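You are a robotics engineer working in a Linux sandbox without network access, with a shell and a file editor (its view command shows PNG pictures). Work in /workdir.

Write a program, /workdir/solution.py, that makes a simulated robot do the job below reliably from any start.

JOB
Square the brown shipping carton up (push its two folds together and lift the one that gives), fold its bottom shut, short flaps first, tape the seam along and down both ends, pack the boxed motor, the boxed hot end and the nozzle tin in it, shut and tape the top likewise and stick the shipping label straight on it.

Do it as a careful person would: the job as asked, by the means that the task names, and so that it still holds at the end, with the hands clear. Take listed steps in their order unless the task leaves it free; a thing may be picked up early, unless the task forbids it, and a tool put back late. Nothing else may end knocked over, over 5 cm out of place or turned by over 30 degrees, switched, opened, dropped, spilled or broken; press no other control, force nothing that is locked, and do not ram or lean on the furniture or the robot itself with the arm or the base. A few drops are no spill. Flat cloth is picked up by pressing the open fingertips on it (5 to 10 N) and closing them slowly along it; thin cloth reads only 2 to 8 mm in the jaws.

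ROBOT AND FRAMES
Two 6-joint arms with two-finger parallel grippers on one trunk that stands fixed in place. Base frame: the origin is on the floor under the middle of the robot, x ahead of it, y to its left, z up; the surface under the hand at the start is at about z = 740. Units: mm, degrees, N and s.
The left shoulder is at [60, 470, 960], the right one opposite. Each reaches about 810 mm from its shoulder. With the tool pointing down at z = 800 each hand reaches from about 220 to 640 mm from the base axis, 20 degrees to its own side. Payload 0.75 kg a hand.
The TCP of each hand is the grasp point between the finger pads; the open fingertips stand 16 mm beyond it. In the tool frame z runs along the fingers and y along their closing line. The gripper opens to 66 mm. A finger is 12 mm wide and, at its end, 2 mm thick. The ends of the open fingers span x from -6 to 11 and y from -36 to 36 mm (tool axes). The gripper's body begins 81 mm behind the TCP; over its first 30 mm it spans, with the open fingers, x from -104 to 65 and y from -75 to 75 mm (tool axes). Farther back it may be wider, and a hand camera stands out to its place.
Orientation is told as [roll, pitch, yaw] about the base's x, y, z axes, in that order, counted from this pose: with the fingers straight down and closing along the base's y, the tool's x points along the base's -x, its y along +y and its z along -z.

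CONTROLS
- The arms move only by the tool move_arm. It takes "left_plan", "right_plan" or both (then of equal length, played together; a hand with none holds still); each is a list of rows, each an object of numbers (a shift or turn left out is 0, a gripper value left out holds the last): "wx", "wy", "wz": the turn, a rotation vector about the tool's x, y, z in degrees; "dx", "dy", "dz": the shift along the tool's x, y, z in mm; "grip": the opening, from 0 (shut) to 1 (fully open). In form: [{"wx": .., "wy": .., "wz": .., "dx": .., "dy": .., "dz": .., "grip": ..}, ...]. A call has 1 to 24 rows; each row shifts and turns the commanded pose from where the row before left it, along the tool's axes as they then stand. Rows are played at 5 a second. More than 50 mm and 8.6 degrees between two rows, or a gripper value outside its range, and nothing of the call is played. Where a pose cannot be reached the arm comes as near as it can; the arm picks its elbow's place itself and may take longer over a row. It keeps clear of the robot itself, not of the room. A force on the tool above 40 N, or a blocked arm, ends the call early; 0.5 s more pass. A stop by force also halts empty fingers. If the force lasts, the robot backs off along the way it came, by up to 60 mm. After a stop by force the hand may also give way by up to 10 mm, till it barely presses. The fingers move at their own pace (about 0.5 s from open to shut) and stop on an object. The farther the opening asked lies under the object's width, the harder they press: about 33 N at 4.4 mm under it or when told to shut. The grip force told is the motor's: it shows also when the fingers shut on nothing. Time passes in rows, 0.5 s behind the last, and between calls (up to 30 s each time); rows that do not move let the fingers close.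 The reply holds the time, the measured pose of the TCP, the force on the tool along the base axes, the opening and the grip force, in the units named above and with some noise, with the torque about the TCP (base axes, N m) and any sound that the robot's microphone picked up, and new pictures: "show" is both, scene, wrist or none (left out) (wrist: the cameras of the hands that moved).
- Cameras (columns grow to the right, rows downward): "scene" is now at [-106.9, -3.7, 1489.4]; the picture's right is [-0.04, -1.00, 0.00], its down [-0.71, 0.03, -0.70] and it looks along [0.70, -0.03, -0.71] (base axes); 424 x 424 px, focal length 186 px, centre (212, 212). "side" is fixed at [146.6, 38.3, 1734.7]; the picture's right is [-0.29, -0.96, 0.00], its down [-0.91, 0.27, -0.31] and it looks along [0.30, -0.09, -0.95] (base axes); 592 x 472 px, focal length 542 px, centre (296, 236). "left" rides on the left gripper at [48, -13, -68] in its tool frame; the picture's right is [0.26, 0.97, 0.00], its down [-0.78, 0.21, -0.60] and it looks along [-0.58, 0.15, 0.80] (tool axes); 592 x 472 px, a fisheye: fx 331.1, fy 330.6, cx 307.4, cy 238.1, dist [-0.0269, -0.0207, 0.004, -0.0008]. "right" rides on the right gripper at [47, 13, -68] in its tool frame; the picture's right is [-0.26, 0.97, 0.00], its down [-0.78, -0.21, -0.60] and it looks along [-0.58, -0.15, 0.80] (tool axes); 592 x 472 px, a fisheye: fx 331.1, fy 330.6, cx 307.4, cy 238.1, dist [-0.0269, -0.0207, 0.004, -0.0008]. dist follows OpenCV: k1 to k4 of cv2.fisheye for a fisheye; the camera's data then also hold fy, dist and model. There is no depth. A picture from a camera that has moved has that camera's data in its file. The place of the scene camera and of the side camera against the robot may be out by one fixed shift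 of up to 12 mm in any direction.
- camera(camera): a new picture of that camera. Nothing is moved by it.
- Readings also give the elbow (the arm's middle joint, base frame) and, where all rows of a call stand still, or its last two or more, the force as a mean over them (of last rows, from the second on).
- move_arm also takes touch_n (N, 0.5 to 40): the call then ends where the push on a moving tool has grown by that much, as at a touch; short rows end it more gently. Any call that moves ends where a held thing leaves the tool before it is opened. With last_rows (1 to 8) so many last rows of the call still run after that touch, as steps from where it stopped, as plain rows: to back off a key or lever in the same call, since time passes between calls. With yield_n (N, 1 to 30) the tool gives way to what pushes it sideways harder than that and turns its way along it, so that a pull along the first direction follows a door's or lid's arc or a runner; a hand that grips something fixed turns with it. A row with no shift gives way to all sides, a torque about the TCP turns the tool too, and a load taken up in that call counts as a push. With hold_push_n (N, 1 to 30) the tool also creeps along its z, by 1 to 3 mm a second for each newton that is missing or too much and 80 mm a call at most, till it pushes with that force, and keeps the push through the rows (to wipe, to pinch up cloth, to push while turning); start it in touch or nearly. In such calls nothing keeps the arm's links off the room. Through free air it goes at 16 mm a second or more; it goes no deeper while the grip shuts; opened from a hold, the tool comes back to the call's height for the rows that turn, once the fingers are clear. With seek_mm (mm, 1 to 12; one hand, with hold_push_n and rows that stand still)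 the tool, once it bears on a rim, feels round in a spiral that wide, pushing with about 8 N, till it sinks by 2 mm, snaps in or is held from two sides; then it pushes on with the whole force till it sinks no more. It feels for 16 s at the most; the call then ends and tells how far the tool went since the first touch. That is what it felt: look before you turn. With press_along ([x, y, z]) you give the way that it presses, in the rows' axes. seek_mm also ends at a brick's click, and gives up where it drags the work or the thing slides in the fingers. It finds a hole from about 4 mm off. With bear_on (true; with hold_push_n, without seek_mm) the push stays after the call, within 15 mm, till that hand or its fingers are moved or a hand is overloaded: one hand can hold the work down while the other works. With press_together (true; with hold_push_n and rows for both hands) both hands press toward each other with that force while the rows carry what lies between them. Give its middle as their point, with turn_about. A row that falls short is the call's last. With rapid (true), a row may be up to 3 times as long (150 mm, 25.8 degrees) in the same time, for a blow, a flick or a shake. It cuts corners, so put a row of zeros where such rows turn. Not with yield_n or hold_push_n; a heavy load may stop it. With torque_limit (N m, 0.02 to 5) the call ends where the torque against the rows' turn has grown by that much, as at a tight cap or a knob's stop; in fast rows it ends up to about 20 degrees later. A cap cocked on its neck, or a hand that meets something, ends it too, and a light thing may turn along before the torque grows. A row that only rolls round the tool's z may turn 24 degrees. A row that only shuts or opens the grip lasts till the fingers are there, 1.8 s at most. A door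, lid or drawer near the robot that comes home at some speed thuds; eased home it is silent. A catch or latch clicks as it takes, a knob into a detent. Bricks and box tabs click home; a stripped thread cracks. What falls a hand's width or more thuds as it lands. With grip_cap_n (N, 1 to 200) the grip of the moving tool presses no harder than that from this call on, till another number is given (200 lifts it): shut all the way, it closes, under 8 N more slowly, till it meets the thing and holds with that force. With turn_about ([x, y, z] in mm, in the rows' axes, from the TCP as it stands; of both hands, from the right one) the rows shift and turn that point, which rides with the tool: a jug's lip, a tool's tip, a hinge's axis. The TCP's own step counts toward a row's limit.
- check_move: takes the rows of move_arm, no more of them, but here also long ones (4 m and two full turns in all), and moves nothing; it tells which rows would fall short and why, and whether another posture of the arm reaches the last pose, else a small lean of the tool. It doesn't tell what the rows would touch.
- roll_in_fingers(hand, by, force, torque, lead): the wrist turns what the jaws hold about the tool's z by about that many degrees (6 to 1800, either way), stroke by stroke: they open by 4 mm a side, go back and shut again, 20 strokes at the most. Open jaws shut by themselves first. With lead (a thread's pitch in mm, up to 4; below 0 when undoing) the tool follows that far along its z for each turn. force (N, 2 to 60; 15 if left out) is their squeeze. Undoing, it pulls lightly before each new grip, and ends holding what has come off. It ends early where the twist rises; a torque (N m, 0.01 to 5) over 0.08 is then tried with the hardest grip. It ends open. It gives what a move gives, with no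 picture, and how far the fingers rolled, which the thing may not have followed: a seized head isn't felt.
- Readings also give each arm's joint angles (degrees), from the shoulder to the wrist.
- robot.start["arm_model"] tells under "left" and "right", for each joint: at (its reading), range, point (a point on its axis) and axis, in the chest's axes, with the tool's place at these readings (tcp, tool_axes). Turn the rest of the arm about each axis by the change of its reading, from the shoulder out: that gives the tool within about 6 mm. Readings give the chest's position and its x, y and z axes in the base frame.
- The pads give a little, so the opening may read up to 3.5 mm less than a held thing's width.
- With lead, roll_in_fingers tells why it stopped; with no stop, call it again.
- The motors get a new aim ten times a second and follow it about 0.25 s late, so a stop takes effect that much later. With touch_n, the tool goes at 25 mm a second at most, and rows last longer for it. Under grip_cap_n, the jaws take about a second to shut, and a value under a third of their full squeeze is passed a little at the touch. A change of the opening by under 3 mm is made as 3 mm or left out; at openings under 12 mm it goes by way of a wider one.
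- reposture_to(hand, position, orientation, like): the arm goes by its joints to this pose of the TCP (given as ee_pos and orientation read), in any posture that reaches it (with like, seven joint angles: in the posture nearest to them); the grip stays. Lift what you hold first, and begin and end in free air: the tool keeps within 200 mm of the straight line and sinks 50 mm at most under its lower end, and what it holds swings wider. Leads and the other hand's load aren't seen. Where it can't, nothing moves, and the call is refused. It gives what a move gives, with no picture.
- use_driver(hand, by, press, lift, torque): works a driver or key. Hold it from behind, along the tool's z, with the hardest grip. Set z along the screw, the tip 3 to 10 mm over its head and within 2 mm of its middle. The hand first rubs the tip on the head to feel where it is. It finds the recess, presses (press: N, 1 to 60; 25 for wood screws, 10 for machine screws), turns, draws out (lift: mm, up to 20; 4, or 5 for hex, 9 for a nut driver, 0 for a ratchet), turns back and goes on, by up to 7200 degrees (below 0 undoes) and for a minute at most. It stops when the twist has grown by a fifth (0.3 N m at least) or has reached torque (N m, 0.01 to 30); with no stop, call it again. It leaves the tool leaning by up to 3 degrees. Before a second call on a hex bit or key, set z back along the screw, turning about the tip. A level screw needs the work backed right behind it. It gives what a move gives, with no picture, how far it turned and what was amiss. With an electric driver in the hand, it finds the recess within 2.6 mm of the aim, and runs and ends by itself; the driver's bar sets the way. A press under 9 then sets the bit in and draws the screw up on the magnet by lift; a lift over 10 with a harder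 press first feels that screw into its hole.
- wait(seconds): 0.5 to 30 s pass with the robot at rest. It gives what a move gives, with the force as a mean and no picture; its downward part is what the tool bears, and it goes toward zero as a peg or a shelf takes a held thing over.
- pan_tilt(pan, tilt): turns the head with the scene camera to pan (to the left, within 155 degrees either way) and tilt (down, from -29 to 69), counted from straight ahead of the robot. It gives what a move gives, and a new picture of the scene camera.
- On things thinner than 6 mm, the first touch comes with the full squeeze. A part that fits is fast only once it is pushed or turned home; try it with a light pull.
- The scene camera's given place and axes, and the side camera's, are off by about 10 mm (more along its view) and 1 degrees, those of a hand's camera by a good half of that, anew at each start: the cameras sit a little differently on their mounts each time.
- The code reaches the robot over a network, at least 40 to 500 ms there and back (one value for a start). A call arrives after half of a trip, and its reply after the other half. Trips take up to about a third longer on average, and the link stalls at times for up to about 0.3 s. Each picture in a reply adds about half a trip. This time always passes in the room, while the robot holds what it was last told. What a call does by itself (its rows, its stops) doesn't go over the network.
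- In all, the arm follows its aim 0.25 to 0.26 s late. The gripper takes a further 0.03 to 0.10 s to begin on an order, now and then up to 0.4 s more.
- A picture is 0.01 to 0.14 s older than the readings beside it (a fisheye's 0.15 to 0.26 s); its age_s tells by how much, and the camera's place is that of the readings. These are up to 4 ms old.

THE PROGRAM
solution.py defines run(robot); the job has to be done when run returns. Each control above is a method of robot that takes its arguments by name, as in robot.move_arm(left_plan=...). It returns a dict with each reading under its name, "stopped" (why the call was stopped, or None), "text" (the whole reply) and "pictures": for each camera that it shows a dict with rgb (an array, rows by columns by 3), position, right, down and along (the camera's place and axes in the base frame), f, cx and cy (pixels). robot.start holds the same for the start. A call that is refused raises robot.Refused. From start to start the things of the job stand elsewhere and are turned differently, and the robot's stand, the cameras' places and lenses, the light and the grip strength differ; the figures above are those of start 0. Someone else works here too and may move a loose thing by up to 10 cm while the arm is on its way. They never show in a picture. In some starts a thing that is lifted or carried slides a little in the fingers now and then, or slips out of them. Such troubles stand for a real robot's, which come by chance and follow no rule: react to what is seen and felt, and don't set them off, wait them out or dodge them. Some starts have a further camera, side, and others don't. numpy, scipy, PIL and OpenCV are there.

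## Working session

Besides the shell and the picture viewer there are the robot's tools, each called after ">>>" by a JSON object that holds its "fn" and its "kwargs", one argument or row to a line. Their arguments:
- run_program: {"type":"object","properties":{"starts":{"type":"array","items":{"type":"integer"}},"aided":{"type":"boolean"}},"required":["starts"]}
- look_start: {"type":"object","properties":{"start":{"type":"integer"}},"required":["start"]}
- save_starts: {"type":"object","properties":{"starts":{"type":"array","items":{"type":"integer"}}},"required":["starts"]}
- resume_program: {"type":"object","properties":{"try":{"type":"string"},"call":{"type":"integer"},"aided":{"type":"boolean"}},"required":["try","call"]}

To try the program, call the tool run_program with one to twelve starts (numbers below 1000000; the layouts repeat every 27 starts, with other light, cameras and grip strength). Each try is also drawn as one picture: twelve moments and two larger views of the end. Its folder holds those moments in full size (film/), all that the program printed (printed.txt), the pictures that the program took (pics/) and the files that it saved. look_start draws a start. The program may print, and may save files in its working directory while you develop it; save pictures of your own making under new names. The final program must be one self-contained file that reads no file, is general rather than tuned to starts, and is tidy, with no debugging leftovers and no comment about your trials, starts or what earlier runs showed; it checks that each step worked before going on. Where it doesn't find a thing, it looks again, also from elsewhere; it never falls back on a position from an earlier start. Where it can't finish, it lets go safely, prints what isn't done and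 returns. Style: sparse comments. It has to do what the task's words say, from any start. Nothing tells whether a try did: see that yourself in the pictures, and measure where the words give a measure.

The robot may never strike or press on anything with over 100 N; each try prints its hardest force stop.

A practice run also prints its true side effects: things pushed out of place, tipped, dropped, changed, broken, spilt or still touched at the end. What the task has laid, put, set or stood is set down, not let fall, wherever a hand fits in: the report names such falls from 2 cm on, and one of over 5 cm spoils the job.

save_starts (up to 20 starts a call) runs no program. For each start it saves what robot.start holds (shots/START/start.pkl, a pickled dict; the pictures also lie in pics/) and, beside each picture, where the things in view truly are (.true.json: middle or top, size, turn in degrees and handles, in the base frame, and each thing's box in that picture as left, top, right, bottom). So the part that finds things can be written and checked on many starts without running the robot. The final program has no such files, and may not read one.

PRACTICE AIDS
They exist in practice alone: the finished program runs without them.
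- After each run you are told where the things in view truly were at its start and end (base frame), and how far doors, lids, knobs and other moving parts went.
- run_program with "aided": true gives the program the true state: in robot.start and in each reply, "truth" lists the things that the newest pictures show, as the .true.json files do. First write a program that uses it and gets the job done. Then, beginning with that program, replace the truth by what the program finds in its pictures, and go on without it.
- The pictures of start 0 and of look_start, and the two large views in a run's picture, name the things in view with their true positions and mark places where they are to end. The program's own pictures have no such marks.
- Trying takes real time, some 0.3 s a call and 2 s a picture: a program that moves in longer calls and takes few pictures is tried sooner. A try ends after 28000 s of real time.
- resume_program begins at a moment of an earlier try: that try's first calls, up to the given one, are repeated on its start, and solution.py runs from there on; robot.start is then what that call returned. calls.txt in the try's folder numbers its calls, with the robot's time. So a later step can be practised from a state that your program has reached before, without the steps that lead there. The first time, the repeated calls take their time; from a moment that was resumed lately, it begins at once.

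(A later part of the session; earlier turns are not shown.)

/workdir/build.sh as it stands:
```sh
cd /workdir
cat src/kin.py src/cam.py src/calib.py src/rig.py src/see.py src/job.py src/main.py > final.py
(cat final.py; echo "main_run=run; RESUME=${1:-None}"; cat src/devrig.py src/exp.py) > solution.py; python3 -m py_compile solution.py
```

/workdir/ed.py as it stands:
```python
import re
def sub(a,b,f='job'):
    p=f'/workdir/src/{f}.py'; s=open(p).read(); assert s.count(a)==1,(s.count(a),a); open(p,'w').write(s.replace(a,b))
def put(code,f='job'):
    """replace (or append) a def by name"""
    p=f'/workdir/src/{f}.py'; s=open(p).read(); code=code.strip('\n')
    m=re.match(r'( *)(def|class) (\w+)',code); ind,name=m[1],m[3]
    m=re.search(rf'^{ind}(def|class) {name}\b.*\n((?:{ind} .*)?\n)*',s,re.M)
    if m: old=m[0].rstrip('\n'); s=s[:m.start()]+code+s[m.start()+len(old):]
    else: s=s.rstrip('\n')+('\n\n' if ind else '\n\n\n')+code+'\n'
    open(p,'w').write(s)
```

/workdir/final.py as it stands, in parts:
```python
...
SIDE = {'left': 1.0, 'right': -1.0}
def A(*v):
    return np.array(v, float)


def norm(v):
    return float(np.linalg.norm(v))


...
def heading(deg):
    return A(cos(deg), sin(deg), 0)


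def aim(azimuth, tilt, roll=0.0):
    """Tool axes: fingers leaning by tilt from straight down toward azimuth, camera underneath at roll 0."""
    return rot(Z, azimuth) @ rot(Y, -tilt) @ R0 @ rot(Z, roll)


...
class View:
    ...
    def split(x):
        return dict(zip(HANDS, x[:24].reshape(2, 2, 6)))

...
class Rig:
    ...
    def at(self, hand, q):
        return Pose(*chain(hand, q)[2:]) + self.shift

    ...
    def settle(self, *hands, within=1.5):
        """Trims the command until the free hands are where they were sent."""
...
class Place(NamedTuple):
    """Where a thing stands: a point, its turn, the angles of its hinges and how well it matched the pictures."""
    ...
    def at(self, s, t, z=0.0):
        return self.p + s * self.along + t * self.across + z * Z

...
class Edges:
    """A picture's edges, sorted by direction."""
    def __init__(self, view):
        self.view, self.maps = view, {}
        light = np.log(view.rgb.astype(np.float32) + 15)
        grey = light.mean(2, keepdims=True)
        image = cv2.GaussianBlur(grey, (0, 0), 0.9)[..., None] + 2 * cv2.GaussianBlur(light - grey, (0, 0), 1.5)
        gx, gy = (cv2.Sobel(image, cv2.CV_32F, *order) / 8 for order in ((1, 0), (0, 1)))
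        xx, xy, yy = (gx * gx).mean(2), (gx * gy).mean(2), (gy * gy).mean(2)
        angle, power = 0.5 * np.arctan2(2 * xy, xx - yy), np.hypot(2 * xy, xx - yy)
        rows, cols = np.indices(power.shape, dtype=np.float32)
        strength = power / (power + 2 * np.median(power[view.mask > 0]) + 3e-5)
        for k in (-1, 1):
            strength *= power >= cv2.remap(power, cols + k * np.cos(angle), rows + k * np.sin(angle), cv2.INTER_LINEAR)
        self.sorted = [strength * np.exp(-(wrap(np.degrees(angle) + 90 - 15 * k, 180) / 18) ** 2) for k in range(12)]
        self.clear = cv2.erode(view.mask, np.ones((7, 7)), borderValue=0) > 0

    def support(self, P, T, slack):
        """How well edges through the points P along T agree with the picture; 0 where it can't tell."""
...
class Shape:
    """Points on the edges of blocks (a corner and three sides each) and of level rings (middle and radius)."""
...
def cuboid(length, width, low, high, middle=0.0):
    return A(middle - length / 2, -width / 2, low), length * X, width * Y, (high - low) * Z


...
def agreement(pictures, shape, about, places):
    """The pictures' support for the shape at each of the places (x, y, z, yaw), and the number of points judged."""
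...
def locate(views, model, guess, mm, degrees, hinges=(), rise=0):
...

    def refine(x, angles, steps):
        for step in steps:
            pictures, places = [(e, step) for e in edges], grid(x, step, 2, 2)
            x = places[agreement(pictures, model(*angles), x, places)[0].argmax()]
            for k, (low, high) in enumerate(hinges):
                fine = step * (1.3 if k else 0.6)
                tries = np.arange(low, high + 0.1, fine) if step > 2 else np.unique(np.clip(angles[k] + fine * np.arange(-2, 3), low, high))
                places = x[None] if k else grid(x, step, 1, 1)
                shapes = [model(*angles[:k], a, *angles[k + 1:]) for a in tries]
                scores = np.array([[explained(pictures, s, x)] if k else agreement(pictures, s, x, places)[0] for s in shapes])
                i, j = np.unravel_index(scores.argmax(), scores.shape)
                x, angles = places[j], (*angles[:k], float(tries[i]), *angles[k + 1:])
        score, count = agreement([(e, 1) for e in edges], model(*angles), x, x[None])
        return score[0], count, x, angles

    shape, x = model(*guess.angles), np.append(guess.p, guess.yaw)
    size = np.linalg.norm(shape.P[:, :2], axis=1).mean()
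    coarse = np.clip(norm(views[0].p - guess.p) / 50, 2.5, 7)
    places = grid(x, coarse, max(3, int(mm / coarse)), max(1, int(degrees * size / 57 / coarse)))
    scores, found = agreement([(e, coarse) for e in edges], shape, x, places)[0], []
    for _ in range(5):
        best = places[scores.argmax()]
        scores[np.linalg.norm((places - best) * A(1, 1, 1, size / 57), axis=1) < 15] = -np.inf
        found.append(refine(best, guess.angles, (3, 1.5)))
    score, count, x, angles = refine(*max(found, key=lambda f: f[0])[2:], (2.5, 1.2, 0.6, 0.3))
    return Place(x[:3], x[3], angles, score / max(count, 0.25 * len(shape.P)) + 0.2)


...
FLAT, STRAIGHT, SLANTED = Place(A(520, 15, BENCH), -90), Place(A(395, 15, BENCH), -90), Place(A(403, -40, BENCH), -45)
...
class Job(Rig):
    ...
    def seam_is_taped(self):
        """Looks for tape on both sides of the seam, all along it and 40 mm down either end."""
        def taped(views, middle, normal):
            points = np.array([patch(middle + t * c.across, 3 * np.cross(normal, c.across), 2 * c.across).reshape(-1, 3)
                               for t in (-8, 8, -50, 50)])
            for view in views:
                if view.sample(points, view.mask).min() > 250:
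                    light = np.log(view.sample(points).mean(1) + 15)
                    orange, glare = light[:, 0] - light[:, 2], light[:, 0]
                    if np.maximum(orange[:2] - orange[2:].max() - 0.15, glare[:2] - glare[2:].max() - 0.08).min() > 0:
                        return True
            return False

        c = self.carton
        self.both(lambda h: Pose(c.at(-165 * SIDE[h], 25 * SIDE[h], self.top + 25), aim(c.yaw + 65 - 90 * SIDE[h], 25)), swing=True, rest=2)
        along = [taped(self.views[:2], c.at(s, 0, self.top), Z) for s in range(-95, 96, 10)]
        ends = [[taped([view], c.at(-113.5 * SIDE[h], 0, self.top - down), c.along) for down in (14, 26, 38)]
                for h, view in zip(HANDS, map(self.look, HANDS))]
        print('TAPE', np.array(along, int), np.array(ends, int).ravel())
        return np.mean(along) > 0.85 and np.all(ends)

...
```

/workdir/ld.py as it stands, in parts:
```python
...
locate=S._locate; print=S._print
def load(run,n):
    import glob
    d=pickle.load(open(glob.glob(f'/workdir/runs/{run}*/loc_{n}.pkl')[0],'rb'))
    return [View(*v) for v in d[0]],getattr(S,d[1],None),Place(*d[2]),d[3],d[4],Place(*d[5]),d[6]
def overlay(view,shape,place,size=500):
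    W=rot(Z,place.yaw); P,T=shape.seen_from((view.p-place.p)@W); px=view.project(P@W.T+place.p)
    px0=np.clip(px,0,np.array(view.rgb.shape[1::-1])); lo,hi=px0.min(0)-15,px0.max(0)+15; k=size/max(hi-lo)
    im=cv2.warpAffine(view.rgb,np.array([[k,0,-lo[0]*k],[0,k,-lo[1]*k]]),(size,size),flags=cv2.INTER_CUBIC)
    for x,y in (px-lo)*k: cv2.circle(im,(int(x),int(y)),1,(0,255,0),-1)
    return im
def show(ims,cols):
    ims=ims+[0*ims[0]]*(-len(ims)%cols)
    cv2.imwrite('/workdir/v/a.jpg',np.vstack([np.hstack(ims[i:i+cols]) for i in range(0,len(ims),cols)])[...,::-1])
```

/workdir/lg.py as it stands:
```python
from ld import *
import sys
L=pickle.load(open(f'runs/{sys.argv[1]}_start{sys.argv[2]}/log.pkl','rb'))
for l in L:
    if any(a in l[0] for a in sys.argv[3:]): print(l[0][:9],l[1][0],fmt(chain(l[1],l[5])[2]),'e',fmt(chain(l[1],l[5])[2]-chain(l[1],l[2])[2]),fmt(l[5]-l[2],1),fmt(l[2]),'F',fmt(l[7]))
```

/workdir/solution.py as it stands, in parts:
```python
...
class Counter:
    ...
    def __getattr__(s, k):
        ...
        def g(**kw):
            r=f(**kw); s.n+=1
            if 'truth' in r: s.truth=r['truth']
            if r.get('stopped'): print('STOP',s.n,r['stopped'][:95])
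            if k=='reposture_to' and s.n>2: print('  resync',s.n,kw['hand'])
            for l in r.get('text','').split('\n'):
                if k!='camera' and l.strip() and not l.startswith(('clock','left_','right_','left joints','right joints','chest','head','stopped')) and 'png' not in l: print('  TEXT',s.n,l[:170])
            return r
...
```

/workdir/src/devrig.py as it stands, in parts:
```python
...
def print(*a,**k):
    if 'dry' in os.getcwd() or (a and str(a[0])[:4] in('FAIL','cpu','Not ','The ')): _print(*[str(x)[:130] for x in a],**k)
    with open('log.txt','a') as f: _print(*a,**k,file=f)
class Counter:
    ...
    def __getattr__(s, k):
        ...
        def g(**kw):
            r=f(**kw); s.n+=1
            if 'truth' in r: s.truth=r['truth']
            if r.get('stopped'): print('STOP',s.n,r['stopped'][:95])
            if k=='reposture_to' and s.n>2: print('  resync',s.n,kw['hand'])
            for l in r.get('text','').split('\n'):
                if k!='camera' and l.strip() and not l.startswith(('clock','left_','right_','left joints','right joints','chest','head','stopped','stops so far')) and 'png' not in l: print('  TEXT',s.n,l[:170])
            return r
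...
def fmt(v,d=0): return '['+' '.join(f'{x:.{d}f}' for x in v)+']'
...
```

```bash
cd /workdir && cat > /tmp/e.py <<'E'
from ed import *
sub("'chest','head','stopped'))","'chest','head','stopped','stops so far'))",f='devrig')
E
./py /tmp/e.py
ls runs/099_start11/pics | sed -n '/^2[01]/p' | tr '\n' ' '; grep -n "SEE upside" runs/099_start11/log.txt | tail -7 | cut -c1-150; cat mont.py | head -20
```

```text
203_left.json 203_left.png 204_right.json 204_right.png 205_scene.json 205_scene.png 213_left.json 213_left.png 214_right.json 214_right.png 215_scene.json 215_scene.png 19:#154 SEE upside_ [393 -42 740] -36 [88 44 87 48 86] m0.35 T  bb=48 fb=46 lb=89 rb=89 a=87 c[390 -43 866] l-37/-0 hz-1.00
31:#219 SEE upside_ [394 -42 740] -37 [87 90 90 90 90] m0.30 T  bb=90 fb=90 lb=90 rb=90 a=87 c[389 -44 866] l-37/-0 hz-1.00
34:#227 SEE upside_ [393 -41 740] -37 [88 72 110 84 108] m0.32 T  bb=90 fb=90 lb=90 rb=90 a=87 c[389 -44 866] l-37/-0 hz-1.00
46:#284 SEE upside_ [394 -43 740] -37 [87 90 90 90 90] m0.30 T  bb=90 fb=90 lb=90 rb=90 a=87 c[390 -45 866] l-37/-0 hz-1.00
48:#291 SEE upside_ [393 -43 740] -38 [89 71 94 84 109] m0.32 T  bb=90 fb=90 lb=90 rb=90 a=87 c[390 -45 866] l-37/-0 hz-1.00
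59:#346 SEE upside_ [396 -46 740] -37 [87 90 90 90 90] m0.32 T  bb=90 fb=90 lb=90 rb=90 a=87 c[392 -47 866] l-37/-0 hz-1.00
61:#353 SEE upside_ [395 -45 740] -37 [88 72 89 85 105] m0.33 T  bb=90 fb=90 lb=90 rb=90 a=87 c[392 -47 866] l-37/-0 hz-1.00
import sys, cv2, numpy as np, os
# mont.py out cols scale files...
out, cols, sc = sys.argv[1], int(sys.argv[2]), float(sys.argv[3])
ims=[]
for f in sys.argv[4:]:
    im=cv2.imread(f); im=cv2.resize(im,None,fx=sc,fy=sc,interpolation=cv2.INTER_CUBIC if sc>1 else cv2.INTER_AREA)
    cv2.putText(im,os.path.basename(f)[:-4],(3,14),0,0.5,(0,255,255),1); ims.append(im)
H=max(i.shape[0] for i in ims); W=max(i.shape[1] for i in ims)
rows=(len(ims)+cols-1)//cols
M=np.zeros((rows*H,cols*W,3),np.uint8)
for k,im in enumerate(ims): M[k//cols*H:k//cols*H+im.shape[0],k%cols*W:k%cols*W+im.shape[1]]=im
cv2.imwrite(out,M)
```

```bash
cd /workdir && ls runs/099_start11/pics/*.png | xargs -n1 basename | sed 's/.png//' | awk -F_ '$1>95 && $1<135' | tr '\n' ' '; echo; sed -n 215,228p runs/099_start11/calls.txt | cut -c1-110
```

```text
096_left 097_right 098_scene 114_left 115_right 116_scene 
215 497.2 s move_arm
216 498.2 s move_arm
217 498.3 s camera
218 498.4 s camera
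219 498.5 s camera
220 501.3 s move_arm
221 501.4 s camera
222 501.5 s camera
223 502.7 s move_arm
224 503.5 s reposture_to
225 503.6 s camera
226 503.7 s camera
227 503.9 s camera
228 515.2 s move_arm
```

```bash
cd /workdir && ls runs/099_start11/pics/*.png | xargs -n1 basename | sed 's/.png//;s/_left/l/;s/_right/r/;s/_scene/s/' | tr '\n' ' '; cat runs/099_start11/pics/213_left.json | head -c 600
```

```text
000l 000r 000s 000_side 003l 003r 004l 004r 006l 006r 007l 007r 009l 009r 010l 010r 012l 012r 014l 014r 015l 015r 019l 019r 020l 020r 021s 025l 026r 027s 037l 038r 039s 082l 083r 084s 096l 097r 098s 114l 115r 116s 148l 149r 150s 159l 160r 161s 172l 173r 174s 182l 183r 184s 186r 187s 193r 196r 203l 204r 205s 213l 214r 215s 251l 252r 253s 255l 256r 259l 260r 261s 264r 265s 272r 275r 282l 283r 284s 319l 320r 321s 323l 324r 326l 327r 328s 330r 331s 337r 340r 346l 347r 348s 383l 384r 385s 387l 388r 390l 391r 392s {"position": [366.6, 90.9, 1115.2], "right": [0.6451, 0.7299, -0.2261], "down": [0.1905, 0.1329, 0.9727], "along": [0.7399, -0.6706, -0.0533], "f": 331.1, "cx": 307.4, "cy": 238.1, "fy": 330.6, "dist": [-0.0269, -0.0207, 0.004, -0.0008], "model": "fisheye", "age_s": 0.182}
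```

```bash
cd /workdir && P=runs/099_start11/pics; ./py mont.py v/a.jpg 2 0.9 $P/251_left.png $P/252_right.png $P/255_left.png $P/256_right.png
```

```text
(no output)
```

View /workdir/v/a.jpg

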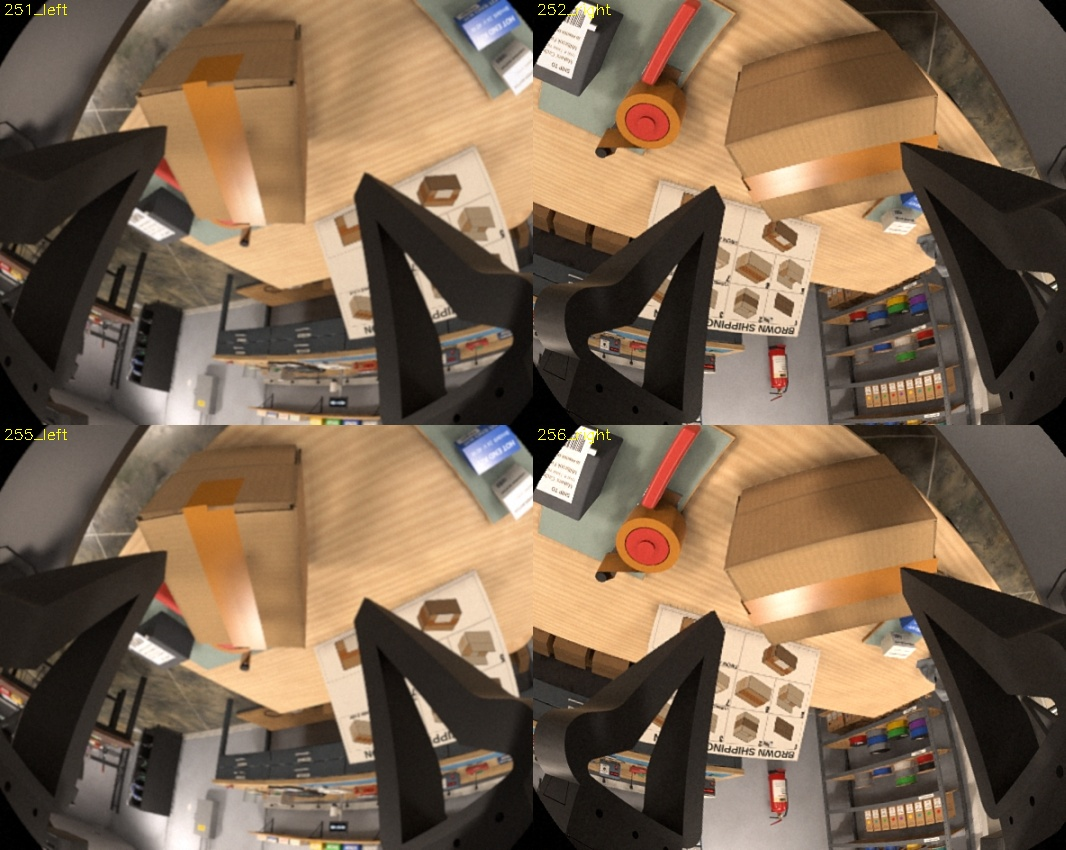

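```bash
cd /workdir && cat > /tmp/e.py <<'E'
from ed import *
sub("aim(c.yaw + 65 - 90 * SIDE[h], 25)), swing=True, rest=2)","aim(c.yaw + 65 - 90 * SIDE[h], 25)), (), swing=True, rest=2)")
E
./py /tmp/e.py; sh build.sh; ./py dry.py seam_is | tail -8
grep -v "stops so far" runs/099_start13/log.txt | sed -n 1,12p | cut -c1-170; ./py lg.py 099 13 open_tube | head -8; echo; grep -v "stops so far" runs/099_start10/log.txt | grep -E "gun_sha|held_gu" | cut -c1-100;  grep -E "gun_sha" runs/099_start1/log.txt | head -3 | cut -c1-100
```

```text
NEAR fold_short_flaps:1012 right 11 [ 11. -36.  16.] 0 1
WARN turn_carton:976 right 1 [262 -222 1003] [51 14 127 36 12 -48]
seam_is_taped:1153 left [276 73 870] [62 14 114 -0 27 1]
seam_is_taped:1153 right [514 -161 870] [25 46 58 25 78 -99]
TAPE [0 0 0 0 0 0 0 0 0 0 0 0 0 0 0 0 0 0 0 0] [0 0 0 0 0 0]
The carton is packed, taped and labelled.
cpu 4
dry ok
MARK survey 15
#20 SEE lying [377 -6 741] -100 [2] m0.37 T   a=2 c[380 -8 746] l-101/-0 hz0.00
  resync 27 left
  resync 28 right
#31 SEE lying [518 18 740] -92 [2] m0.35 T   a=2 c[522 14 746] l-92/0 hz0.00
MARK slide_flat 31
STOP 54 stopped in row 8 (left hand): the force on the tool passed its limit at 40 N (the readings are 
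TROUBLE 54 an arm was stopped in row 8 (left hand): the force on the tool passed its limit at 40 N (t ['_run_code:88', 'square_up:961', 'open_tube:913']
STOP 61 stopped in row 1 (right hand): the force on the tool passed its limit at 40 N (the readings are
TROUBLE 61 an arm was stopped in row 1 (right hand): the force on the tool passed its limit at 40 N ( ['square_up:961', 'let_go:818', 'touch_down:435']
  TEXT 65 heard: thud
  resync 67 left
open_tube r [412 -107 784] e [-1 2 3] [0.2 -0.4 0.3 -0.7 0.0 1.4] [61 40 112 -109 44 58] F [4 7 -0]
open_tube l [510 231 828] e [-2 5 -9] [-0.2 0.8 0.4 -0.3 0.1 0.1] [32 43 67 -9 75 -57] F [13 -8 -3]
open_tube l [512 228 776] e [-0 3 -1] [-0.1 0.4 -0.5 -0.2 0.9 0.0] [32 49 69 -9 68 -56] F [-2 2 3]
open_tube r [409 -103 781] e [-2 -0 -0] [0.2 -0.2 0.4 -0.2 -0.0 1.4] [62 41 110 -106 44 57] F [4 7 -1]
open_tube l [514 234 829] e [-2 4 -8] [-0.2 0.8 0.2 -0.2 0.1 -0.2] [31 43 67 -9 75 -59] F [13 -8 -5]
open_tube l [513 234 774] e [-2 4 -3] [-0.2 0.0 0.7 -0.2 -0.1 0.4] [31 49 69 -10 67 -57] F [-2 2 3]
open_tube r [407 -102 782] e [-1 2 1] [0.2 0.0 -0.0 -0.4 0.1 1.7] [62 40 111 -106 45 57] F [3 6 -0]
open_tube l [509 233 828] e [-4 4 -9] [-0.1 0.2 1.5 -0.1 -0.7 -0.2] [31 43 67 -9 75 -59] F [12 -8 -4]

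#154 SEE gun_sha [407 -263 740] -4 [] m0.58
#160 SEE gun_sha [405 -265 741] -3 [] m0.80
#163 SEE gun_sha [405 -254 741] -7 [] m0.74
#171 SEE held_gu [-15 16 1] -2 [] m0.35
#181 SEE held_gu [-15 14 1] 1 [] m0.36
#226 SEE gun_sha [409 -244 741] -4 [] m0.56
#232 SEE gun_sha [407 -245 742] -4 [] m0.79
#235 SEE gun_sha [407 -228 741] -9 [] m0.78
#255 SEE gun_sha [413 -234 741] -5 [] m0.57
#164 SEE gun_sha [389 -331 740] 14 [] m0.58
#171 SEE gun_sha [396 -346 741] 21 [] m0.69
#187 SEE gun_sha [389 -331 740] 14 [] m0.58
```

```bash
cd /workdir; cat ld.py | head -40; sed -n 1,129p src/kin.py | grep -nE "^def |^class " | tr '\n' ' '; sed -n '/^def tip/,/^$/p;/^def aim/,/^$/p' src/kin.py
```

```text
import pickle, numpy as np, cv2
import solution as S
from solution import *
locate=S._locate; print=S._print
def load(run,n):
    import glob
    d=pickle.load(open(glob.glob(f'/workdir/runs/{run}*/loc_{n}.pkl')[0],'rb'))
    return [View(*v) for v in d[0]],getattr(S,d[1],None),Place(*d[2]),d[3],d[4],Place(*d[5]),d[6]
def overlay(view,shape,place,size=500):
    W=rot(Z,place.yaw); P,T=shape.seen_from((view.p-place.p)@W); px=view.project(P@W.T+place.p)
    px0=np.clip(px,0,np.array(view.rgb.shape[1::-1])); lo,hi=px0.min(0)-15,px0.max(0)+15; k=size/max(hi-lo)
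    im=cv2.warpAffine(view.rgb,np.array([[k,0,-lo[0]*k],[0,k,-lo[1]*k]]),(size,size),flags=cv2.INTER_CUBIC)
    for x,y in (px-lo)*k: cv2.circle(im,(int(x),int(y)),1,(0,255,0),-1)
    return im
def show(ims,cols):
    ims=ims+[0*ims[0]]*(-len(ims)%cols)
    cv2.imwrite('/workdir/v/a.jpg',np.vstack([np.hstack(ims[i:i+cols]) for i in range(0,len(ims),cols)])[...,::-1])
18:def A(*v): 22:def norm(v): 26:def unit(v): 30:def units(v): 34:def sin(a): 38:def cos(a): 42:def atan2(y, x): 46:def wrap(a, period=360.0): 50:def rot(axis, deg): 54:def rotvec(R): 58:def turned(w): 62:def frame(z, x): 68:def heading(deg): 72:def aim(azimuth, tilt, roll=0.0): 77:class Pose(NamedTuple): 91:def tip(p, R): 96:def joints_for(hand, p, R, flip=False): 114:def chain(hand, q): def aim(azimuth, tilt, roll=0.0):
    """Tool axes: fingers leaning by tilt from straight down toward azimuth, camera underneath at roll 0."""
    return rot(Z, azimuth) @ rot(Y, -tilt) @ R0 @ rot(Z, roll)

def tip(p, R):
    """The tool pose that puts the fingertips at p."""
    return Pose(p - R @ A(2, 0, 16), R)
```

```bash
cd /workdir
cat > /tmp/t.py <<'E'
from ld import *
import json,glob
vs,m,g,a,k,f,T=load('099_start1/',171) if 0 else load('099_start1'[:-1]+'1',171)
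print(g,f)
show([overlay(vs[0],m(),f,450),overlay(vs[0],m(),g,450)],2)
rows=[]
for s in range(27):
    d={}
    for fn in glob.glob(f'shots/{s}/pics/*.true.json')+glob.glob(f'shots/{s}/*.true.json'):
        j=json.load(open(fn)); j=j if isinstance(j,list) else j.get('things',j)
        for t in j: d[t['name']]=t
    o=[s]
    for n,sg in (('order board',1),('packing tool board',-1)):
        t=d.get(n)
        if not t: o+=[0,0]; continue
        if s==0: print(t['size'])
        c=A(*t['centre']); l=heading(t['yaw']); w=heading(t['yaw']+90); e=c+sg*l*t['size'][0]/2
        o+=[round(e[1]+w[1]/w[0]*(x-e[0])) for x in ((490,540) if sg>0 else (400,620))]
    rows.append(o)
print(rows)
E
ls runs/099_start1/loc_171.pkl; sed -i "s#glob.glob(f'/workdir/runs/{run}\*/loc_{n}.pkl')\[0\]#sorted(glob.glob(f'/workdir/runs/{run}*/loc_{n}.pkl'),key=len)[0]#" ld.py; ./py /tmp/t.py
```

```text
runs/099_start1/loc_171.pkl
Place(p=array([ 389.1, -331. ,  740. ]), yaw=np.float64(13.742900820849872), angles=(), match=np.float64(0.5826934610009465)) Place(p=array([ 395.74, -346.19,  740.6 ]), yaw=np.float64(20.981350479761293), angles=(), match=np.float64(0.6924568883080137))
[150.0, 280.0, 14.0]
[[0, 244, 235, 0, 0], [1, 239, 240, -253, -210], [2, 261, 241, 0, 0], [3, 253, 264, 0, 0], [4, 281, 278, 0, 0], [5, 267, 280, -252, -244], [6, 282, 281, -197, -205], [7, 259, 250, 0, 0], [8, 265, 258, 0, 0], [9, 246, 250, 0, 0], [10, 273, 278, 0, 0], [11, 252, 263, -226, -246], [12, 257, 252, -222, -246], [13, 218, 211, 0, 0], [14, 245, 245, -225, -194], [15, 270, 269, 0, 0], [16, 248, 255, 0, 0], [17, 281, 275, 0, 0], [18, 250, 252, 0, 0], [19, 258, 257, 0, 0], [20, 278, 297, -237, -267], [21, 242, 238, 0, 0], [22, 257, 235, 0, 0], [23, 269, 261, 0, 0], [24, 270, 255, 0, 0], [25, 256, 267, 0, 0],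 [26, 266, 246, 0, 0]]
```

View /workdir/v/a.jpg

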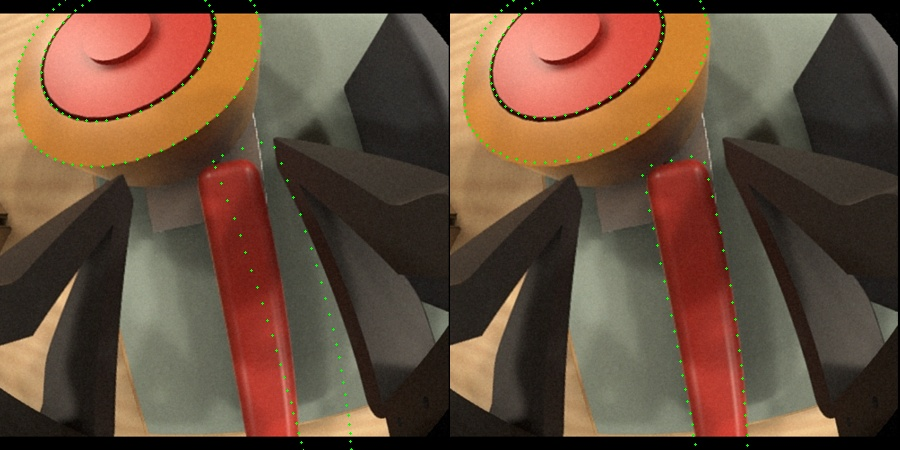

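```bash
cd /workdir && sed -n '/^def past_fingers/,/^$/p' src/*.py | head -12; cat > /tmp/e.py <<'E'
from ed import *
sub("""    scores, found = agreement([(e, coarse) for e in edges], shape, x, places)[0], []
""","""    scores, found = agreement([(e, coarse) for e in edges], shape, x, places)[0], [refine(x, guess.angles, (3, 1.5))]
""",f='see')
E
./py /tmp/e.py; sh build.sh; cat > /tmp/t.py <<'E'
from ld import *
vs,m,g,a,k,f,T=load('099_start1',171)
print(locate(vs,m,g,*a,**k))
import glob
ims=[]
for r,n in (('099_start1',171),('099_start10',232)):
    vs,*_=load(r,n); im=vs[0].rgb.copy(); im[vs[0].mask==0]=(0,0,255); ims.append(cv2.resize(im,None,fx=.6,fy=.6))
show(ims,2)
E
./py /tmp/t.py; for s in 17 18 11; do echo s$s; grep -E "held_gu" runs/099_start$s/log.txt | cut -c1-60 | tr '\n' ';'; echo; done; ./py lg.py 099 17 roll | cut -c1-130 | sed -n '2,4p;9,11p'; ./py lg.py 099 18 roll | cut -c1-130 | sed -n '2,4p;9,11p'
```

```text
def past_fingers(image):
    """The same from a single picture, for fingers that are not fully open."""
    bright = cv2.GaussianBlur(image.max(2), (0, 0), 1.5)
    return cv2.morphologyEx((bright > 0.4 * np.percentile(bright, 75)).astype(np.uint8) * 255, cv2.MORPH_CLOSE, np.ones((9, 9)))

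Place(p=array([ 395.74, -346.19,  740.6 ]), yaw=np.float64(20.981350479761293), angles=(), match=np.float64(0.6924568883080137))
s17
#176 SEE held_gu [-18 13 -2] 3 [] m0.33;#246 SEE held_gu [-18 11 -2] -2 [] m0.33;#256 SEE held_gu [-18 11 -2] 0 [] m0.32;#317 SEE held_gu [-20 12 -1] 1 [] m0.34;#327 SEE held_gu [-21 13 -1] -1 [] m0.34;
s18
#174 SEE held_gu [-16 15 -0] 1 [] m0.35;#184 SEE held_gu [-18 15 -1] 2 [] m0.34;#247 SEE held_gu [-20 13 -2] 0 [] m0.34;#257 SEE held_gu [-21 13 -0] -1 [] m0.35;#318 SEE held_gu [-18 14 -2] 1 [] m0.35;#328 SEE held_gu [-20 14 -0] 0 [] m0.33;
s11
#174 SEE held_gu [-17 12 -1] 2 [] m0.35;#184 SEE held_gu [-19 12 -0] -0 [] m0.35;#249 SEE held_gu [-19 14 -1] 3 [] m0.35;#311 SEE held_gu [-17 13 0] 3 [] m0.35;
roll r [520 -117 1112] e [1 0 -3] [-0.0 0.3 -0.0 -0.0 0.0 0.1] [30 17 71 29 51 -30] F [2 1 -9]
roll r [451 -80 1113] e [5 -4 38] [-0.7 -2.5 -1.3 0.1 -1.2 -1.5] [45 10 85 2 40 -14] F [7 4 16]
roll r [188 118 1039] e [-2 -1 -0] [0.1 -0.5 0.6 0.7 -0.2 0.9] [95 39 59 -69 74 30] F [-3 17 -5]
roll r [518 -122 1111] e [1 -0 -1] [-0.2 0.2 -0.1 0.5 0.2 0.3] [29 13 80 38 42 -39] F [2 1 -9]
roll r [450 -86 1111] e [6 -6 39] [-0.9 -2.6 -1.3 0.7 -1.2 -1.1] [44 7 93 7 29 -19] F [7 3 14]
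roll r [190 112 1044] e [1 -2 5] [-0.2 -0.9 -0.1 1.3 -0.2 0.9] [95 34 71 -75 67 38] F [-2 12 -4]
roll r [518 -114 1111] e [0 2 -4] [0.3 0.3 0.2 -0.4 -0.5 0.2] [29 13 80 40 41 -40] F [2 2 -8]
roll r [450 -79 1114] e [6 -5 40] [-0.6 -2.5 -1.4 -0.7 -1.5 -0.6] [44 8 93 8 27 -20] F [6 3 16]
roll r [185 119 1044] e [-3 1 3] [0.2 -0.2 -0.4 0.6 0.1 1.4] [95 34 71 -77 66 39] F [-0 9 -3]
roll r [521 -124 1105] e [6 -5 -6] [-0.7 0.5 0.2 0.1 -0.2 -0.8] [29 13 79 36 43 -37] F [3 0 -9]
roll r [450 -83 1112] e [8 -4 40] [-0.8 -2.3 -1.9 -0.4 -1.3 -1.3] [45 8 92 6 31 -18] F [7 4 18]
roll r [187 114 1037] e [-1 -1 -3] [0.1 0.3 0.0 0.2 0.4 1.6] [95 34 69 -74 68 37] F [-1 12 -4]
```

View /workdir/v/a.jpg

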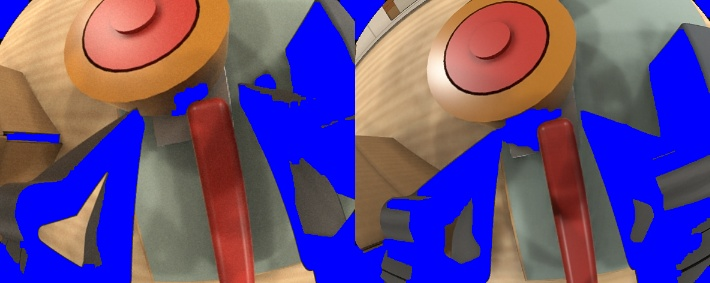

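```bash
cd /workdir && cat > /tmp/e.py <<'E'
from ed import *
sub("""        strength = power / (power + 2 * np.median(power[view.mask > 0]) + 3e-5)
""","""        self.clear = cv2.erode(view.mask, np.ones((7, 7)), borderValue=0) > 0
        strength = self.clear * power / (power + 2 * np.median(power[self.clear]) + 3e-5)
""",f='see')
sub("""for k in range(12)]
        self.clear = cv2.erode(view.mask, np.ones((7, 7)), borderValue=0) > 0
""","""for k in range(12)]
""",f='see')
E
./py /tmp/e.py; sh build.sh; cat > /tmp/t.py <<'E'
from ld import *
vs,m,g,a,k,f,T=load('099_start1',171)
r=locate(vs,m,g,*a,**k); print(r)
r2=locate(vs,m,g,1,1,rise=1); print(r2)
E=[(Edges(vs[0]),1)]
for p in (f,r,r2,g):
    x=np.append(p.p,p.yaw); print(agreement(E,m(),x,x[None]))
show([overlay(vs[0],m(),r,450),overlay(vs[0],m(),r2,450)],2)
E
./py /tmp/t.py; cat reg.py
```

```text
Place(p=array([ 381.16, -314.59,  740.6 ]), yaw=np.float64(5.951389844191266), angles=(), match=np.float64(0.6574683926764494))
Place(p=array([ 387.83, -331.66,  740.6 ]), yaw=np.float64(13.908819216174027), angles=(), match=np.float64(0.8285186991124736))
(array([60.08]), np.int64(122))
(array([65.88]), np.int64(144))
(array([76.68]), np.int64(122))
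(array([62.22]), np.int64(119))
from ld import *
import glob,sys,multiprocessing as mp
cv2.setNumThreads(1)
def one(fn):
    d=pickle.load(open(fn,'rb')); v=[View(*x) for x in d[0]]; g=Place(*d[2]); old=Place(*d[5]); T={t['name']:t for t in d[6]}
    if d[1] in('upright','upside_down') and sys.argv[1]=='c':
        if len(d[3][2])<5 or not T: return
        names=['front bottom','right bottom','back bottom','left bottom'] if d[1]!='upright' else ['back top','right top','front top','left top']
        tr=A(*[T.get(f'brown shipping carton {n} flap',{}).get('now',np.nan) for n in names])
        f=locate(v,getattr(S,d[1]),g,*d[3],**d[4])
        return fn[5:],np.nanmax(np.abs(A(*old.angles[1:])-tr)),np.nanmax(np.abs(A(*f.angles[1:])-tr)),fmt(tr),fmt(f.angles),fmt(f.p-old.p),round(f.match,2)
    if d[1]=='shape' and sys.argv[1]=='g':
        c=[(norm(A(*T[x.name]['centre'])[:2]-g.p[:2]),x) for x in GOODS if x.name in T]
        if not c: return
        e,x=min(c,key=lambda a:a[0]); p=A(*T[x.name]['centre'])
        if e>50: return
        if d[4].get('rise'): g=g._replace(p=A(*p[:2],754)+38*heading(hash(fn)%360))
        f=locate(v,x.shape,g,*d[3],**d[4])
        return fn[5:],norm((old.p-p)[:2]),norm((f.p-p)[:2]),x.name,round(f.match,2)
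if __name__=='__main__':
    fs=sorted(f for f in glob.glob('runs/*/loc_*.pkl') if f[5:8]>=sys.argv[2])
    t=time.time(); R=[r for r in mp.Pool(2).map(one,fs,1) if r]
    for r in R:
        if r[2]>7: print(r[0],round(r[1]),round(r[2]),*r[3:])
    print(len(R),'old bad',sum(r[1]>7 for r in R),'new bad',sum(r[2]>7 for r in R),'median',np.median([r[2] for r in R]),'match',np.percentile([r[-1] for r in R if r[2]<=7],[0,10,50]),round(time.time()-t))
```

```bash
cd /workdir && cat > /tmp/e.py <<'E'
from ed import *
sub("""    def refine(x, angles, steps):
        for step in steps:""","""    def refine(x, angles, shares=(0.43, 0.21)):
        for step in coarse * A(*shares):""",f='see')
sub("[refine(x, guess.angles, (3, 1.5))]","[refine(x, guess.angles)]",f='see')
sub("refine(best, guess.angles, (3, 1.5))","refine(best, guess.angles)",f='see')
sub("(2.5, 1.2, 0.6, 0.3))","(0.36, 0.17, 0.09, 0.04))",f='see')
sub("if step > 2 else","if step > 0.3 * coarse else",f='see')
E
./py /tmp/e.py; sh build.sh; python3 - <<'E'
s=open('/workdir/reg.py').read()
s=s.replace("if __name__","""    if d[1]=='gun_shape' and sys.argv[1]=='u' and 'red tape gun' in T:
        t=T['red tape gun']; tp=Place(A(*t['centre']),t['yaw']).at(-141.7,-16.6)
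        if hash(fn)%2: g=g._replace(p=g.p+25*heading(hash(fn)%360))
        f=locate(v,gun_shape,g,*d[3],**d[4])
        return fn[5:],3*abs(old.yaw-t['yaw']),max(3*abs(f.yaw-t['yaw']),norm((f.p-tp)[:2])/2),fmt(f.p-tp),round(f.yaw-t['yaw']),round(f.match,2)
if __name__""")
open('/workdir/reg.py','w').write(s)
E
nproc; ./py reg.py u 096; ./py reg.py g 090
```

```text
2
096_start1/loc_143.pkl 2 27 [52 11 -43] 1 0.59
096_start1/loc_150.pkl 2 26 [51 11 -42] 1 0.82
096_start1/loc_153.pkl 5 26 [51 9 -42] 1 0.77
097_start5/loc_149.pkl 4 24 [47 2 -43] 1 0.61
097_start5/loc_156.pkl 4 22 [44 2 -43] 1 0.78
097_start5/loc_159.pkl 3 22 [43 2 -43] 0 0.51
097_start5/loc_415.pkl 2 23 [47 1 -44] 1 0.59
097_start5/loc_422.pkl 3 22 [44 -0 -44] 1 0.74
097_start5/loc_425.pkl 3 23 [47 -2 -45] 2 0.48
097_start8/loc_151.pkl 0 23 [44 11 -43] 0 0.68
097_start8/loc_155.pkl 3 22 [43 10 -46] 1 0.77
097_start8/loc_158.pkl 50 22 [42 11 -44] -1 0.77
099_start1/loc_164.pkl 2 27 [52 11 -43] 1 0.58
099_start1/loc_171.pkl 24 26 [51 11 -42] 1 0.82
099_start1/loc_187.pkl 3 27 [53 11 -43] 1 0.58
099_start1/loc_192.pkl 3 26 [52 11 -42] 1 0.83
099_start1/loc_195.pkl 0 25 [50 10 -42] 0 0.82
099_start1/loc_258.pkl 1 27 [52 11 -42] 0 0.57
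099_start1/loc_264.pkl 3 26 [51 10 -43] 1 0.79
099_start1/loc_267.pkl 2 26 [50 10 -42] 0 0.83
099_start10/loc_154.pkl 1 26 [52 2 -43] 0 0.58
099_start10/loc_160.pkl 2 25 [50 0 -42] 1 0.8
099_start10/loc_163.pkl 7 25 [50 -2 -42] 1 0.77
099_start10/loc_226.pkl 1 26 [52 1 -42] 0 0.56
099_start10/loc_232.pkl 0 25 [51 1 -41] 0 0.79
099_start10/loc_235.pkl 7 25 [49 3 -42] -2 0.77
099_start10/loc_255.pkl 2 26 [52 0 -42] 0 0.57
099_start11/loc_157.pkl 0 27 [53 -3 -43] 0 0.6
099_start11/loc_163.pkl 1 26 [53 -3 -42] 0 0.79
099_start11/loc_166.pkl 6 26 [52 -5 -43] 1 0.85
099_start11/loc_231.pkl 0 26 [53 -2 -42] 0 0.57
099_start11/loc_238.pkl 1 26 [52 -3 -43] 0 0.79
099_start11/loc_241.pkl 1 26 [52 -4 -42] 0 0.85
099_start11/loc_294.pkl 1 26 [53 -4 -43] 0 0.6
099_start11/loc_300.pkl 2 27 [53 -4 -41] 1 0.77
099_start11/loc_303.pkl 2 26 [52 -3 -42] 0 0.87
099_start12/loc_159.pkl 2 24 [48 0 -43] 1 0.58
099_start12/loc_165.pkl 22 23 [46 -1 -42] 1 0.82
099_start12/loc_167.pkl 1 23 [46 1 -41] 0 0.82
099_start12/loc_170.pkl 3 24 [47 -1 -41] 1 0.78
099_start12/loc_173.pkl 4 23 [46 3 -42] -1 0.83
099_start12/loc_238.pkl 2 23 [47 0 -41] 1 0.63
099_start12/loc_242.pkl 4 23 [46 -1 -44] 1 0.79
099_start12/loc_245.pkl 2 23 [46 1 -42] 0 0.82
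099_start12/loc_297.pkl 2 24 [48 0 -44] 1 0.59
099_start12/loc_304.pkl 23 23 [46 -1 -41] 1 0.82
099_start12/loc_306.pkl 2 23 [47 -4 -42] 2 0.75
099_start12/loc_310.pkl 3 23 [46 -1 -42] 1 0.77
099_start12/loc_313.pkl 4 23 [46 3 -42] -1 0.84
099_start13/loc_321.pkl 1 24 [49 -2 -43] 0 0.63
099_start13/loc_328.pkl 2 23 [47 -2 -44] 1 0.79
099_start13/loc_331.pkl 1 23 [47 2 -44] -1 0.79
099_start13/loc_384.pkl 3 25 [49 -3 -44] 1 0.64
099_start13/loc_391.pkl 4 23 [47 -4 -45] 1 0.8
099_start13/loc_394.pkl 2 24 [47 -3 -44] 1 0.8
099_start13/loc_447.pkl 2 25 [49 -2 -45] 1 0.64
099_start13/loc_454.pkl 2 23 [47 -3 -44] 1 0.78
099_start13/loc_457.pkl 2 23 [47 -2 -44] 1 0.81
099_start14/loc_163.pkl 0 26 [52 5 -43] 0 0.58
099_start14/loc_169.pkl 0 25 [50 4 -43] 0 0.78
099_start14/loc_172.pkl 2 25 [49 9 -43] -2 0.7
099_start14/loc_223.pkl 1 26 [52 5 -44] 0 0.55
099_start14/loc_230.pkl 1 26 [51 3 -41] 0 0.8
099_start14/loc_233.pkl 0 25 [50 6 -43] -1 0.76
099_start14/loc_295.pkl 1 26 [52 5 -42] 0 0.59
099_start14/loc_301.pkl 0 25 [51 4 -43] 0 0.81
099_start14/loc_304.pkl 2 25 [50 4 -43] -1 0.75
099_start15/loc_156.pkl 1 25 [50 0 -43] 1 0.58
099_start15/loc_161.pkl 2 24 [49 -0 -43] 1 0.77
099_start15/loc_164.pkl 2 24 [47 3 -44] -1 0.79
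099_start15/loc_224.pkl 1 24 [49 0 -42] 0 0.59
099_start15/loc_230.pkl 1 24 [48 -0 -43] 0 0.77
099_start15/loc_233.pkl 3 24 [48 -3 -43] 1 0.77
099_start15/loc_285.pkl 1 24 [49 0 -43] 0 0.59
099_start15/loc_291.pkl 2 24 [47 -1 -43] 1 0.78
099_start15/loc_294.pkl 2 24 [47 1 -43] 0 0.8
099_start17/loc_160.pkl 2 25 [49 -8 -43] -1 0.57
099_start17/loc_165.pkl 2 23 [46 -8 -40] 0 0.81
099_start17/loc_168.pkl 2 23 [45 -3 -41] -3 0.76
099_start17/loc_221.pkl 3 24 [46 -8 -40] -1 0.62
099_start17/loc_228.pkl 31 23 [45 -7 -40] -1 0.83
099_start17/loc_232.pkl 2 22 [45 -3 -41] -2 0.77
099_start17/loc_235.pkl 2 23 [45 -7 -41] -1 0.8
099_start17/loc_238.pkl 4 23 [45 -3 -40] -3 0.79
099_start17/loc_300.pkl 2 24 [47 -8 -41] -1 0.6
099_start17/loc_306.pkl 3 23 [45 -8 -40] -1 0.83
099_start17/loc_309.pkl 0 23 [45 -10 -41] 0 0.81
099_start18/loc_158.pkl 0 25 [49 0 -43] 0 0.59
099_start18/loc_163.pkl 1 24 [48 -0 -42] 0 0.75
099_start18/loc_166.pkl 3 24 [48 3 -42] -2 0.81
099_start18/loc_229.pkl 1 24 [49 -0 -42] 0 0.59
099_start18/loc_236.pkl 1 24 [48 -1 -42] 1 0.77
099_start18/loc_239.pkl 7 24 [47 5 -42] -2 0.86
099_start18/loc_301.pkl 0 24 [49 -1 -42] 0 0.61
099_start18/loc_307.pkl 0 24 [48 -1 -42] 0 0.75
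099_start18/loc_310.pkl 5 24 [48 -2 -42] 0 0.86
099_start8/loc_159.pkl 1 22 [43 11 -43] 0 0.66
099_start8/loc_166.pkl 1 22 [42 11 -41] 0 0.79
099_start8/loc_169.pkl 4 21 [41 12 -42] -1 0.8
099_start8/loc_233.pkl 2 22 [42 12 -42] 1 0.62
099_start8/loc_239.pkl 1 21 [42 10 -42] 1 0.8
099_start8/loc_242.pkl 2 21 [41 12 -42] -1 0.81
099_start8/loc_306.pkl 0 22 [42 11 -42] 0 0.66
099_start8/loc_313.pkl 2 21 [41 10 -43] 1 0.79
099_start8/loc_316.pkl 1 21 [39 17 -42] -3 0.77
092_start0/loc_245.pkl 13 13 boxed motor 0.54
092_start0/loc_251.pkl 9 9 boxed motor 0.76
092_start0/loc_254.pkl 9 9 boxed motor 0.85
092_start0/loc_271.pkl 10 10 boxed hot end 0.61
092_start0/loc_279.pkl 6 10 boxed hot end 0.51
092_start0/loc_282.pkl 9 9 boxed hot end 0.73
092_start0/loc_305.pkl 9 9 nozzle tin 0.88
092_start0/loc_311.pkl 8 9 nozzle tin 0.78
092_start0/loc_314.pkl 8 8 nozzle tin 0.55
097_start5/loc_259.pkl 8 8 boxed motor 0.53
097_start5/loc_284.pkl 7 8 boxed hot end 0.75
097_start5/loc_317.pkl 7 7 nozzle tin 0.89
28 old bad 13 new bad 12 median 6.291876651044899 match [0.59 0.66 0.8 ] 4Traceback (most recent call last):
  File "/workdir/reg.py", line 30, in <module>
    print(len(R),'old bad',sum(r[1]>7 for r in R),'new bad',sum(r[2]>7 for r in R),'median',np.median([r[2] for r in R]),'match',np.percentile([r[-1] for r in R if r[2]<=7],[0,10,50]),round(time.time()-t))
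                                                                                                                                 ~~~~~~~~~~~~~^^^^^^^^^^^^^^^^^^^^^^^^^^^^^^^^^^^^^^^^^
    return _quantile_unchecked(
        a, q, axis, out, overwrite_input, method, keepdims, weights)
    return _ureduce(a,
                    func=_quantile_ureduce_func,
    ...<5 lines>...
                    overwrite_input=overwrite_input,
                    method=method)
    r = func(a, **kwargs)
    result = _quantile(arr,
                       quantiles=q,
    ...<2 lines>...
                       out=out,
                       weights=wgt)
    slices_having_nans = np.isnan(arr[-1, ...])
                                  ~~~^^^^^^^^^
IndexError: index -1 is out of bounds for axis 0 with size 0
```

```bash
cd /workdir && sed -i 's/-141.7,-16.6/-93.7,-16.6/; s/    for r in R:$/    for r in sorted(R,key=lambda r:-r[2])[:6]:/' reg.py; ./py lg.py 099 15 roll | cut -c1-130 | sed -n '4,7p'; ./py lg.py 099 11 roll | cut -c1-130 | sed -n '4,7p'; grep -E "held_gu" runs/099_start15/log.txt | cut -c1-60 | tr '\n' ';'; grep "SEE upside" runs/099_start15/log.txt | sed -n '7,8p' | cut -c1-140; cat > /tmp/t.py <<'E'
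from ld import *
import glob
ims=[]
for r,lo in (('099_start15',204),('099_start10',204),('099_start11',206)):
    n=min(n for n in [int(f.split('_')[-1][:-4]) for f in glob.glob(f'runs/{r}/loc_*.pkl')] if n>lo)
    vs,m,g,a,k,f,T=load(r,n); ims.append(overlay(vs[0],Shape([cuboid(227,157,100,179)],spacing=60),f,400))
show(ims,3)
E
./py /tmp/t.py
```

```text
roll r [187 116 1040] e [-2 -0 -3] [0.1 0.1 -0.4 1.4 0.2 0.6] [95 34 70 -75 67 37] F [-1 11 -5]
roll r [189 116 1012] e [-1 1 -9] [0.1 1.1 -0.9 1.4 0.4 0.6] [94 32 74 -72 61 46] F [-2 6 -10]
roll r [286 47 1130] e [-1 3 -5] [0.2 0.6 -0.3 0.4 0.1 0.3] [71 8 83 -25 37 31] F [1 4 -9]
roll r [504 -120 1149] e [-1 -3 5] [-0.2 -0.7 0.6 0.6 -0.5 -0.5] [32 10 78 27 41 -34] F [-9 -5 -8]
roll r [189 116 1038] e [0 1 -4] [-0.1 0.9 -1.2 0.9 0.6 0.3] [95 34 70 -75 67 37] F [-1 13 -4]
roll r [192 116 1011] e [1 3 -10] [-0.2 1.7 -1.5 1.2 0.6 0.1] [94 32 74 -71 62 45] F [-1 6 -9]
roll r [289 47 1127] e [3 3 -7] [-0.2 1.2 -0.9 0.6 0.6 -0.4] [71 8 82 -24 38 30] F [0 2 -10]
roll r [507 -119 1143] e [3 -2 -1] [-0.2 0.2 -0.2 -0.4 -0.1 0.5] [32 10 78 27 42 -33] F [-11 -5 -9]
#172 SEE held_gu [-15 15 -0] -5 [] m0.35;#182 SEE held_gu [-18 12 0] 0 [] m0.35;#241 SEE held_gu [-18 13 -1] 3 [] m0.35;#302 SEE held_gu [-18 14 -1] 0 [] m0.34;#312 SEE held_gu [-21 13 1] -0 [] m0.34;#153 SEE upside_ [394 -42 740] -36 [87 44 88 48 86] m0.39 T  bb=48 fb=47 lb=89 rb=89 a=87 c[394 -43 866] l-37/-0 hz-1.00
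#214 SEE upside_ [394 -42 740] -37 [87 90 90 90 90] m0.35 T  bb=90 bt=2 fb=90 lb=90 rb=90 a=88 c[395 -42 866] l-37/-0 hz-1.00
```

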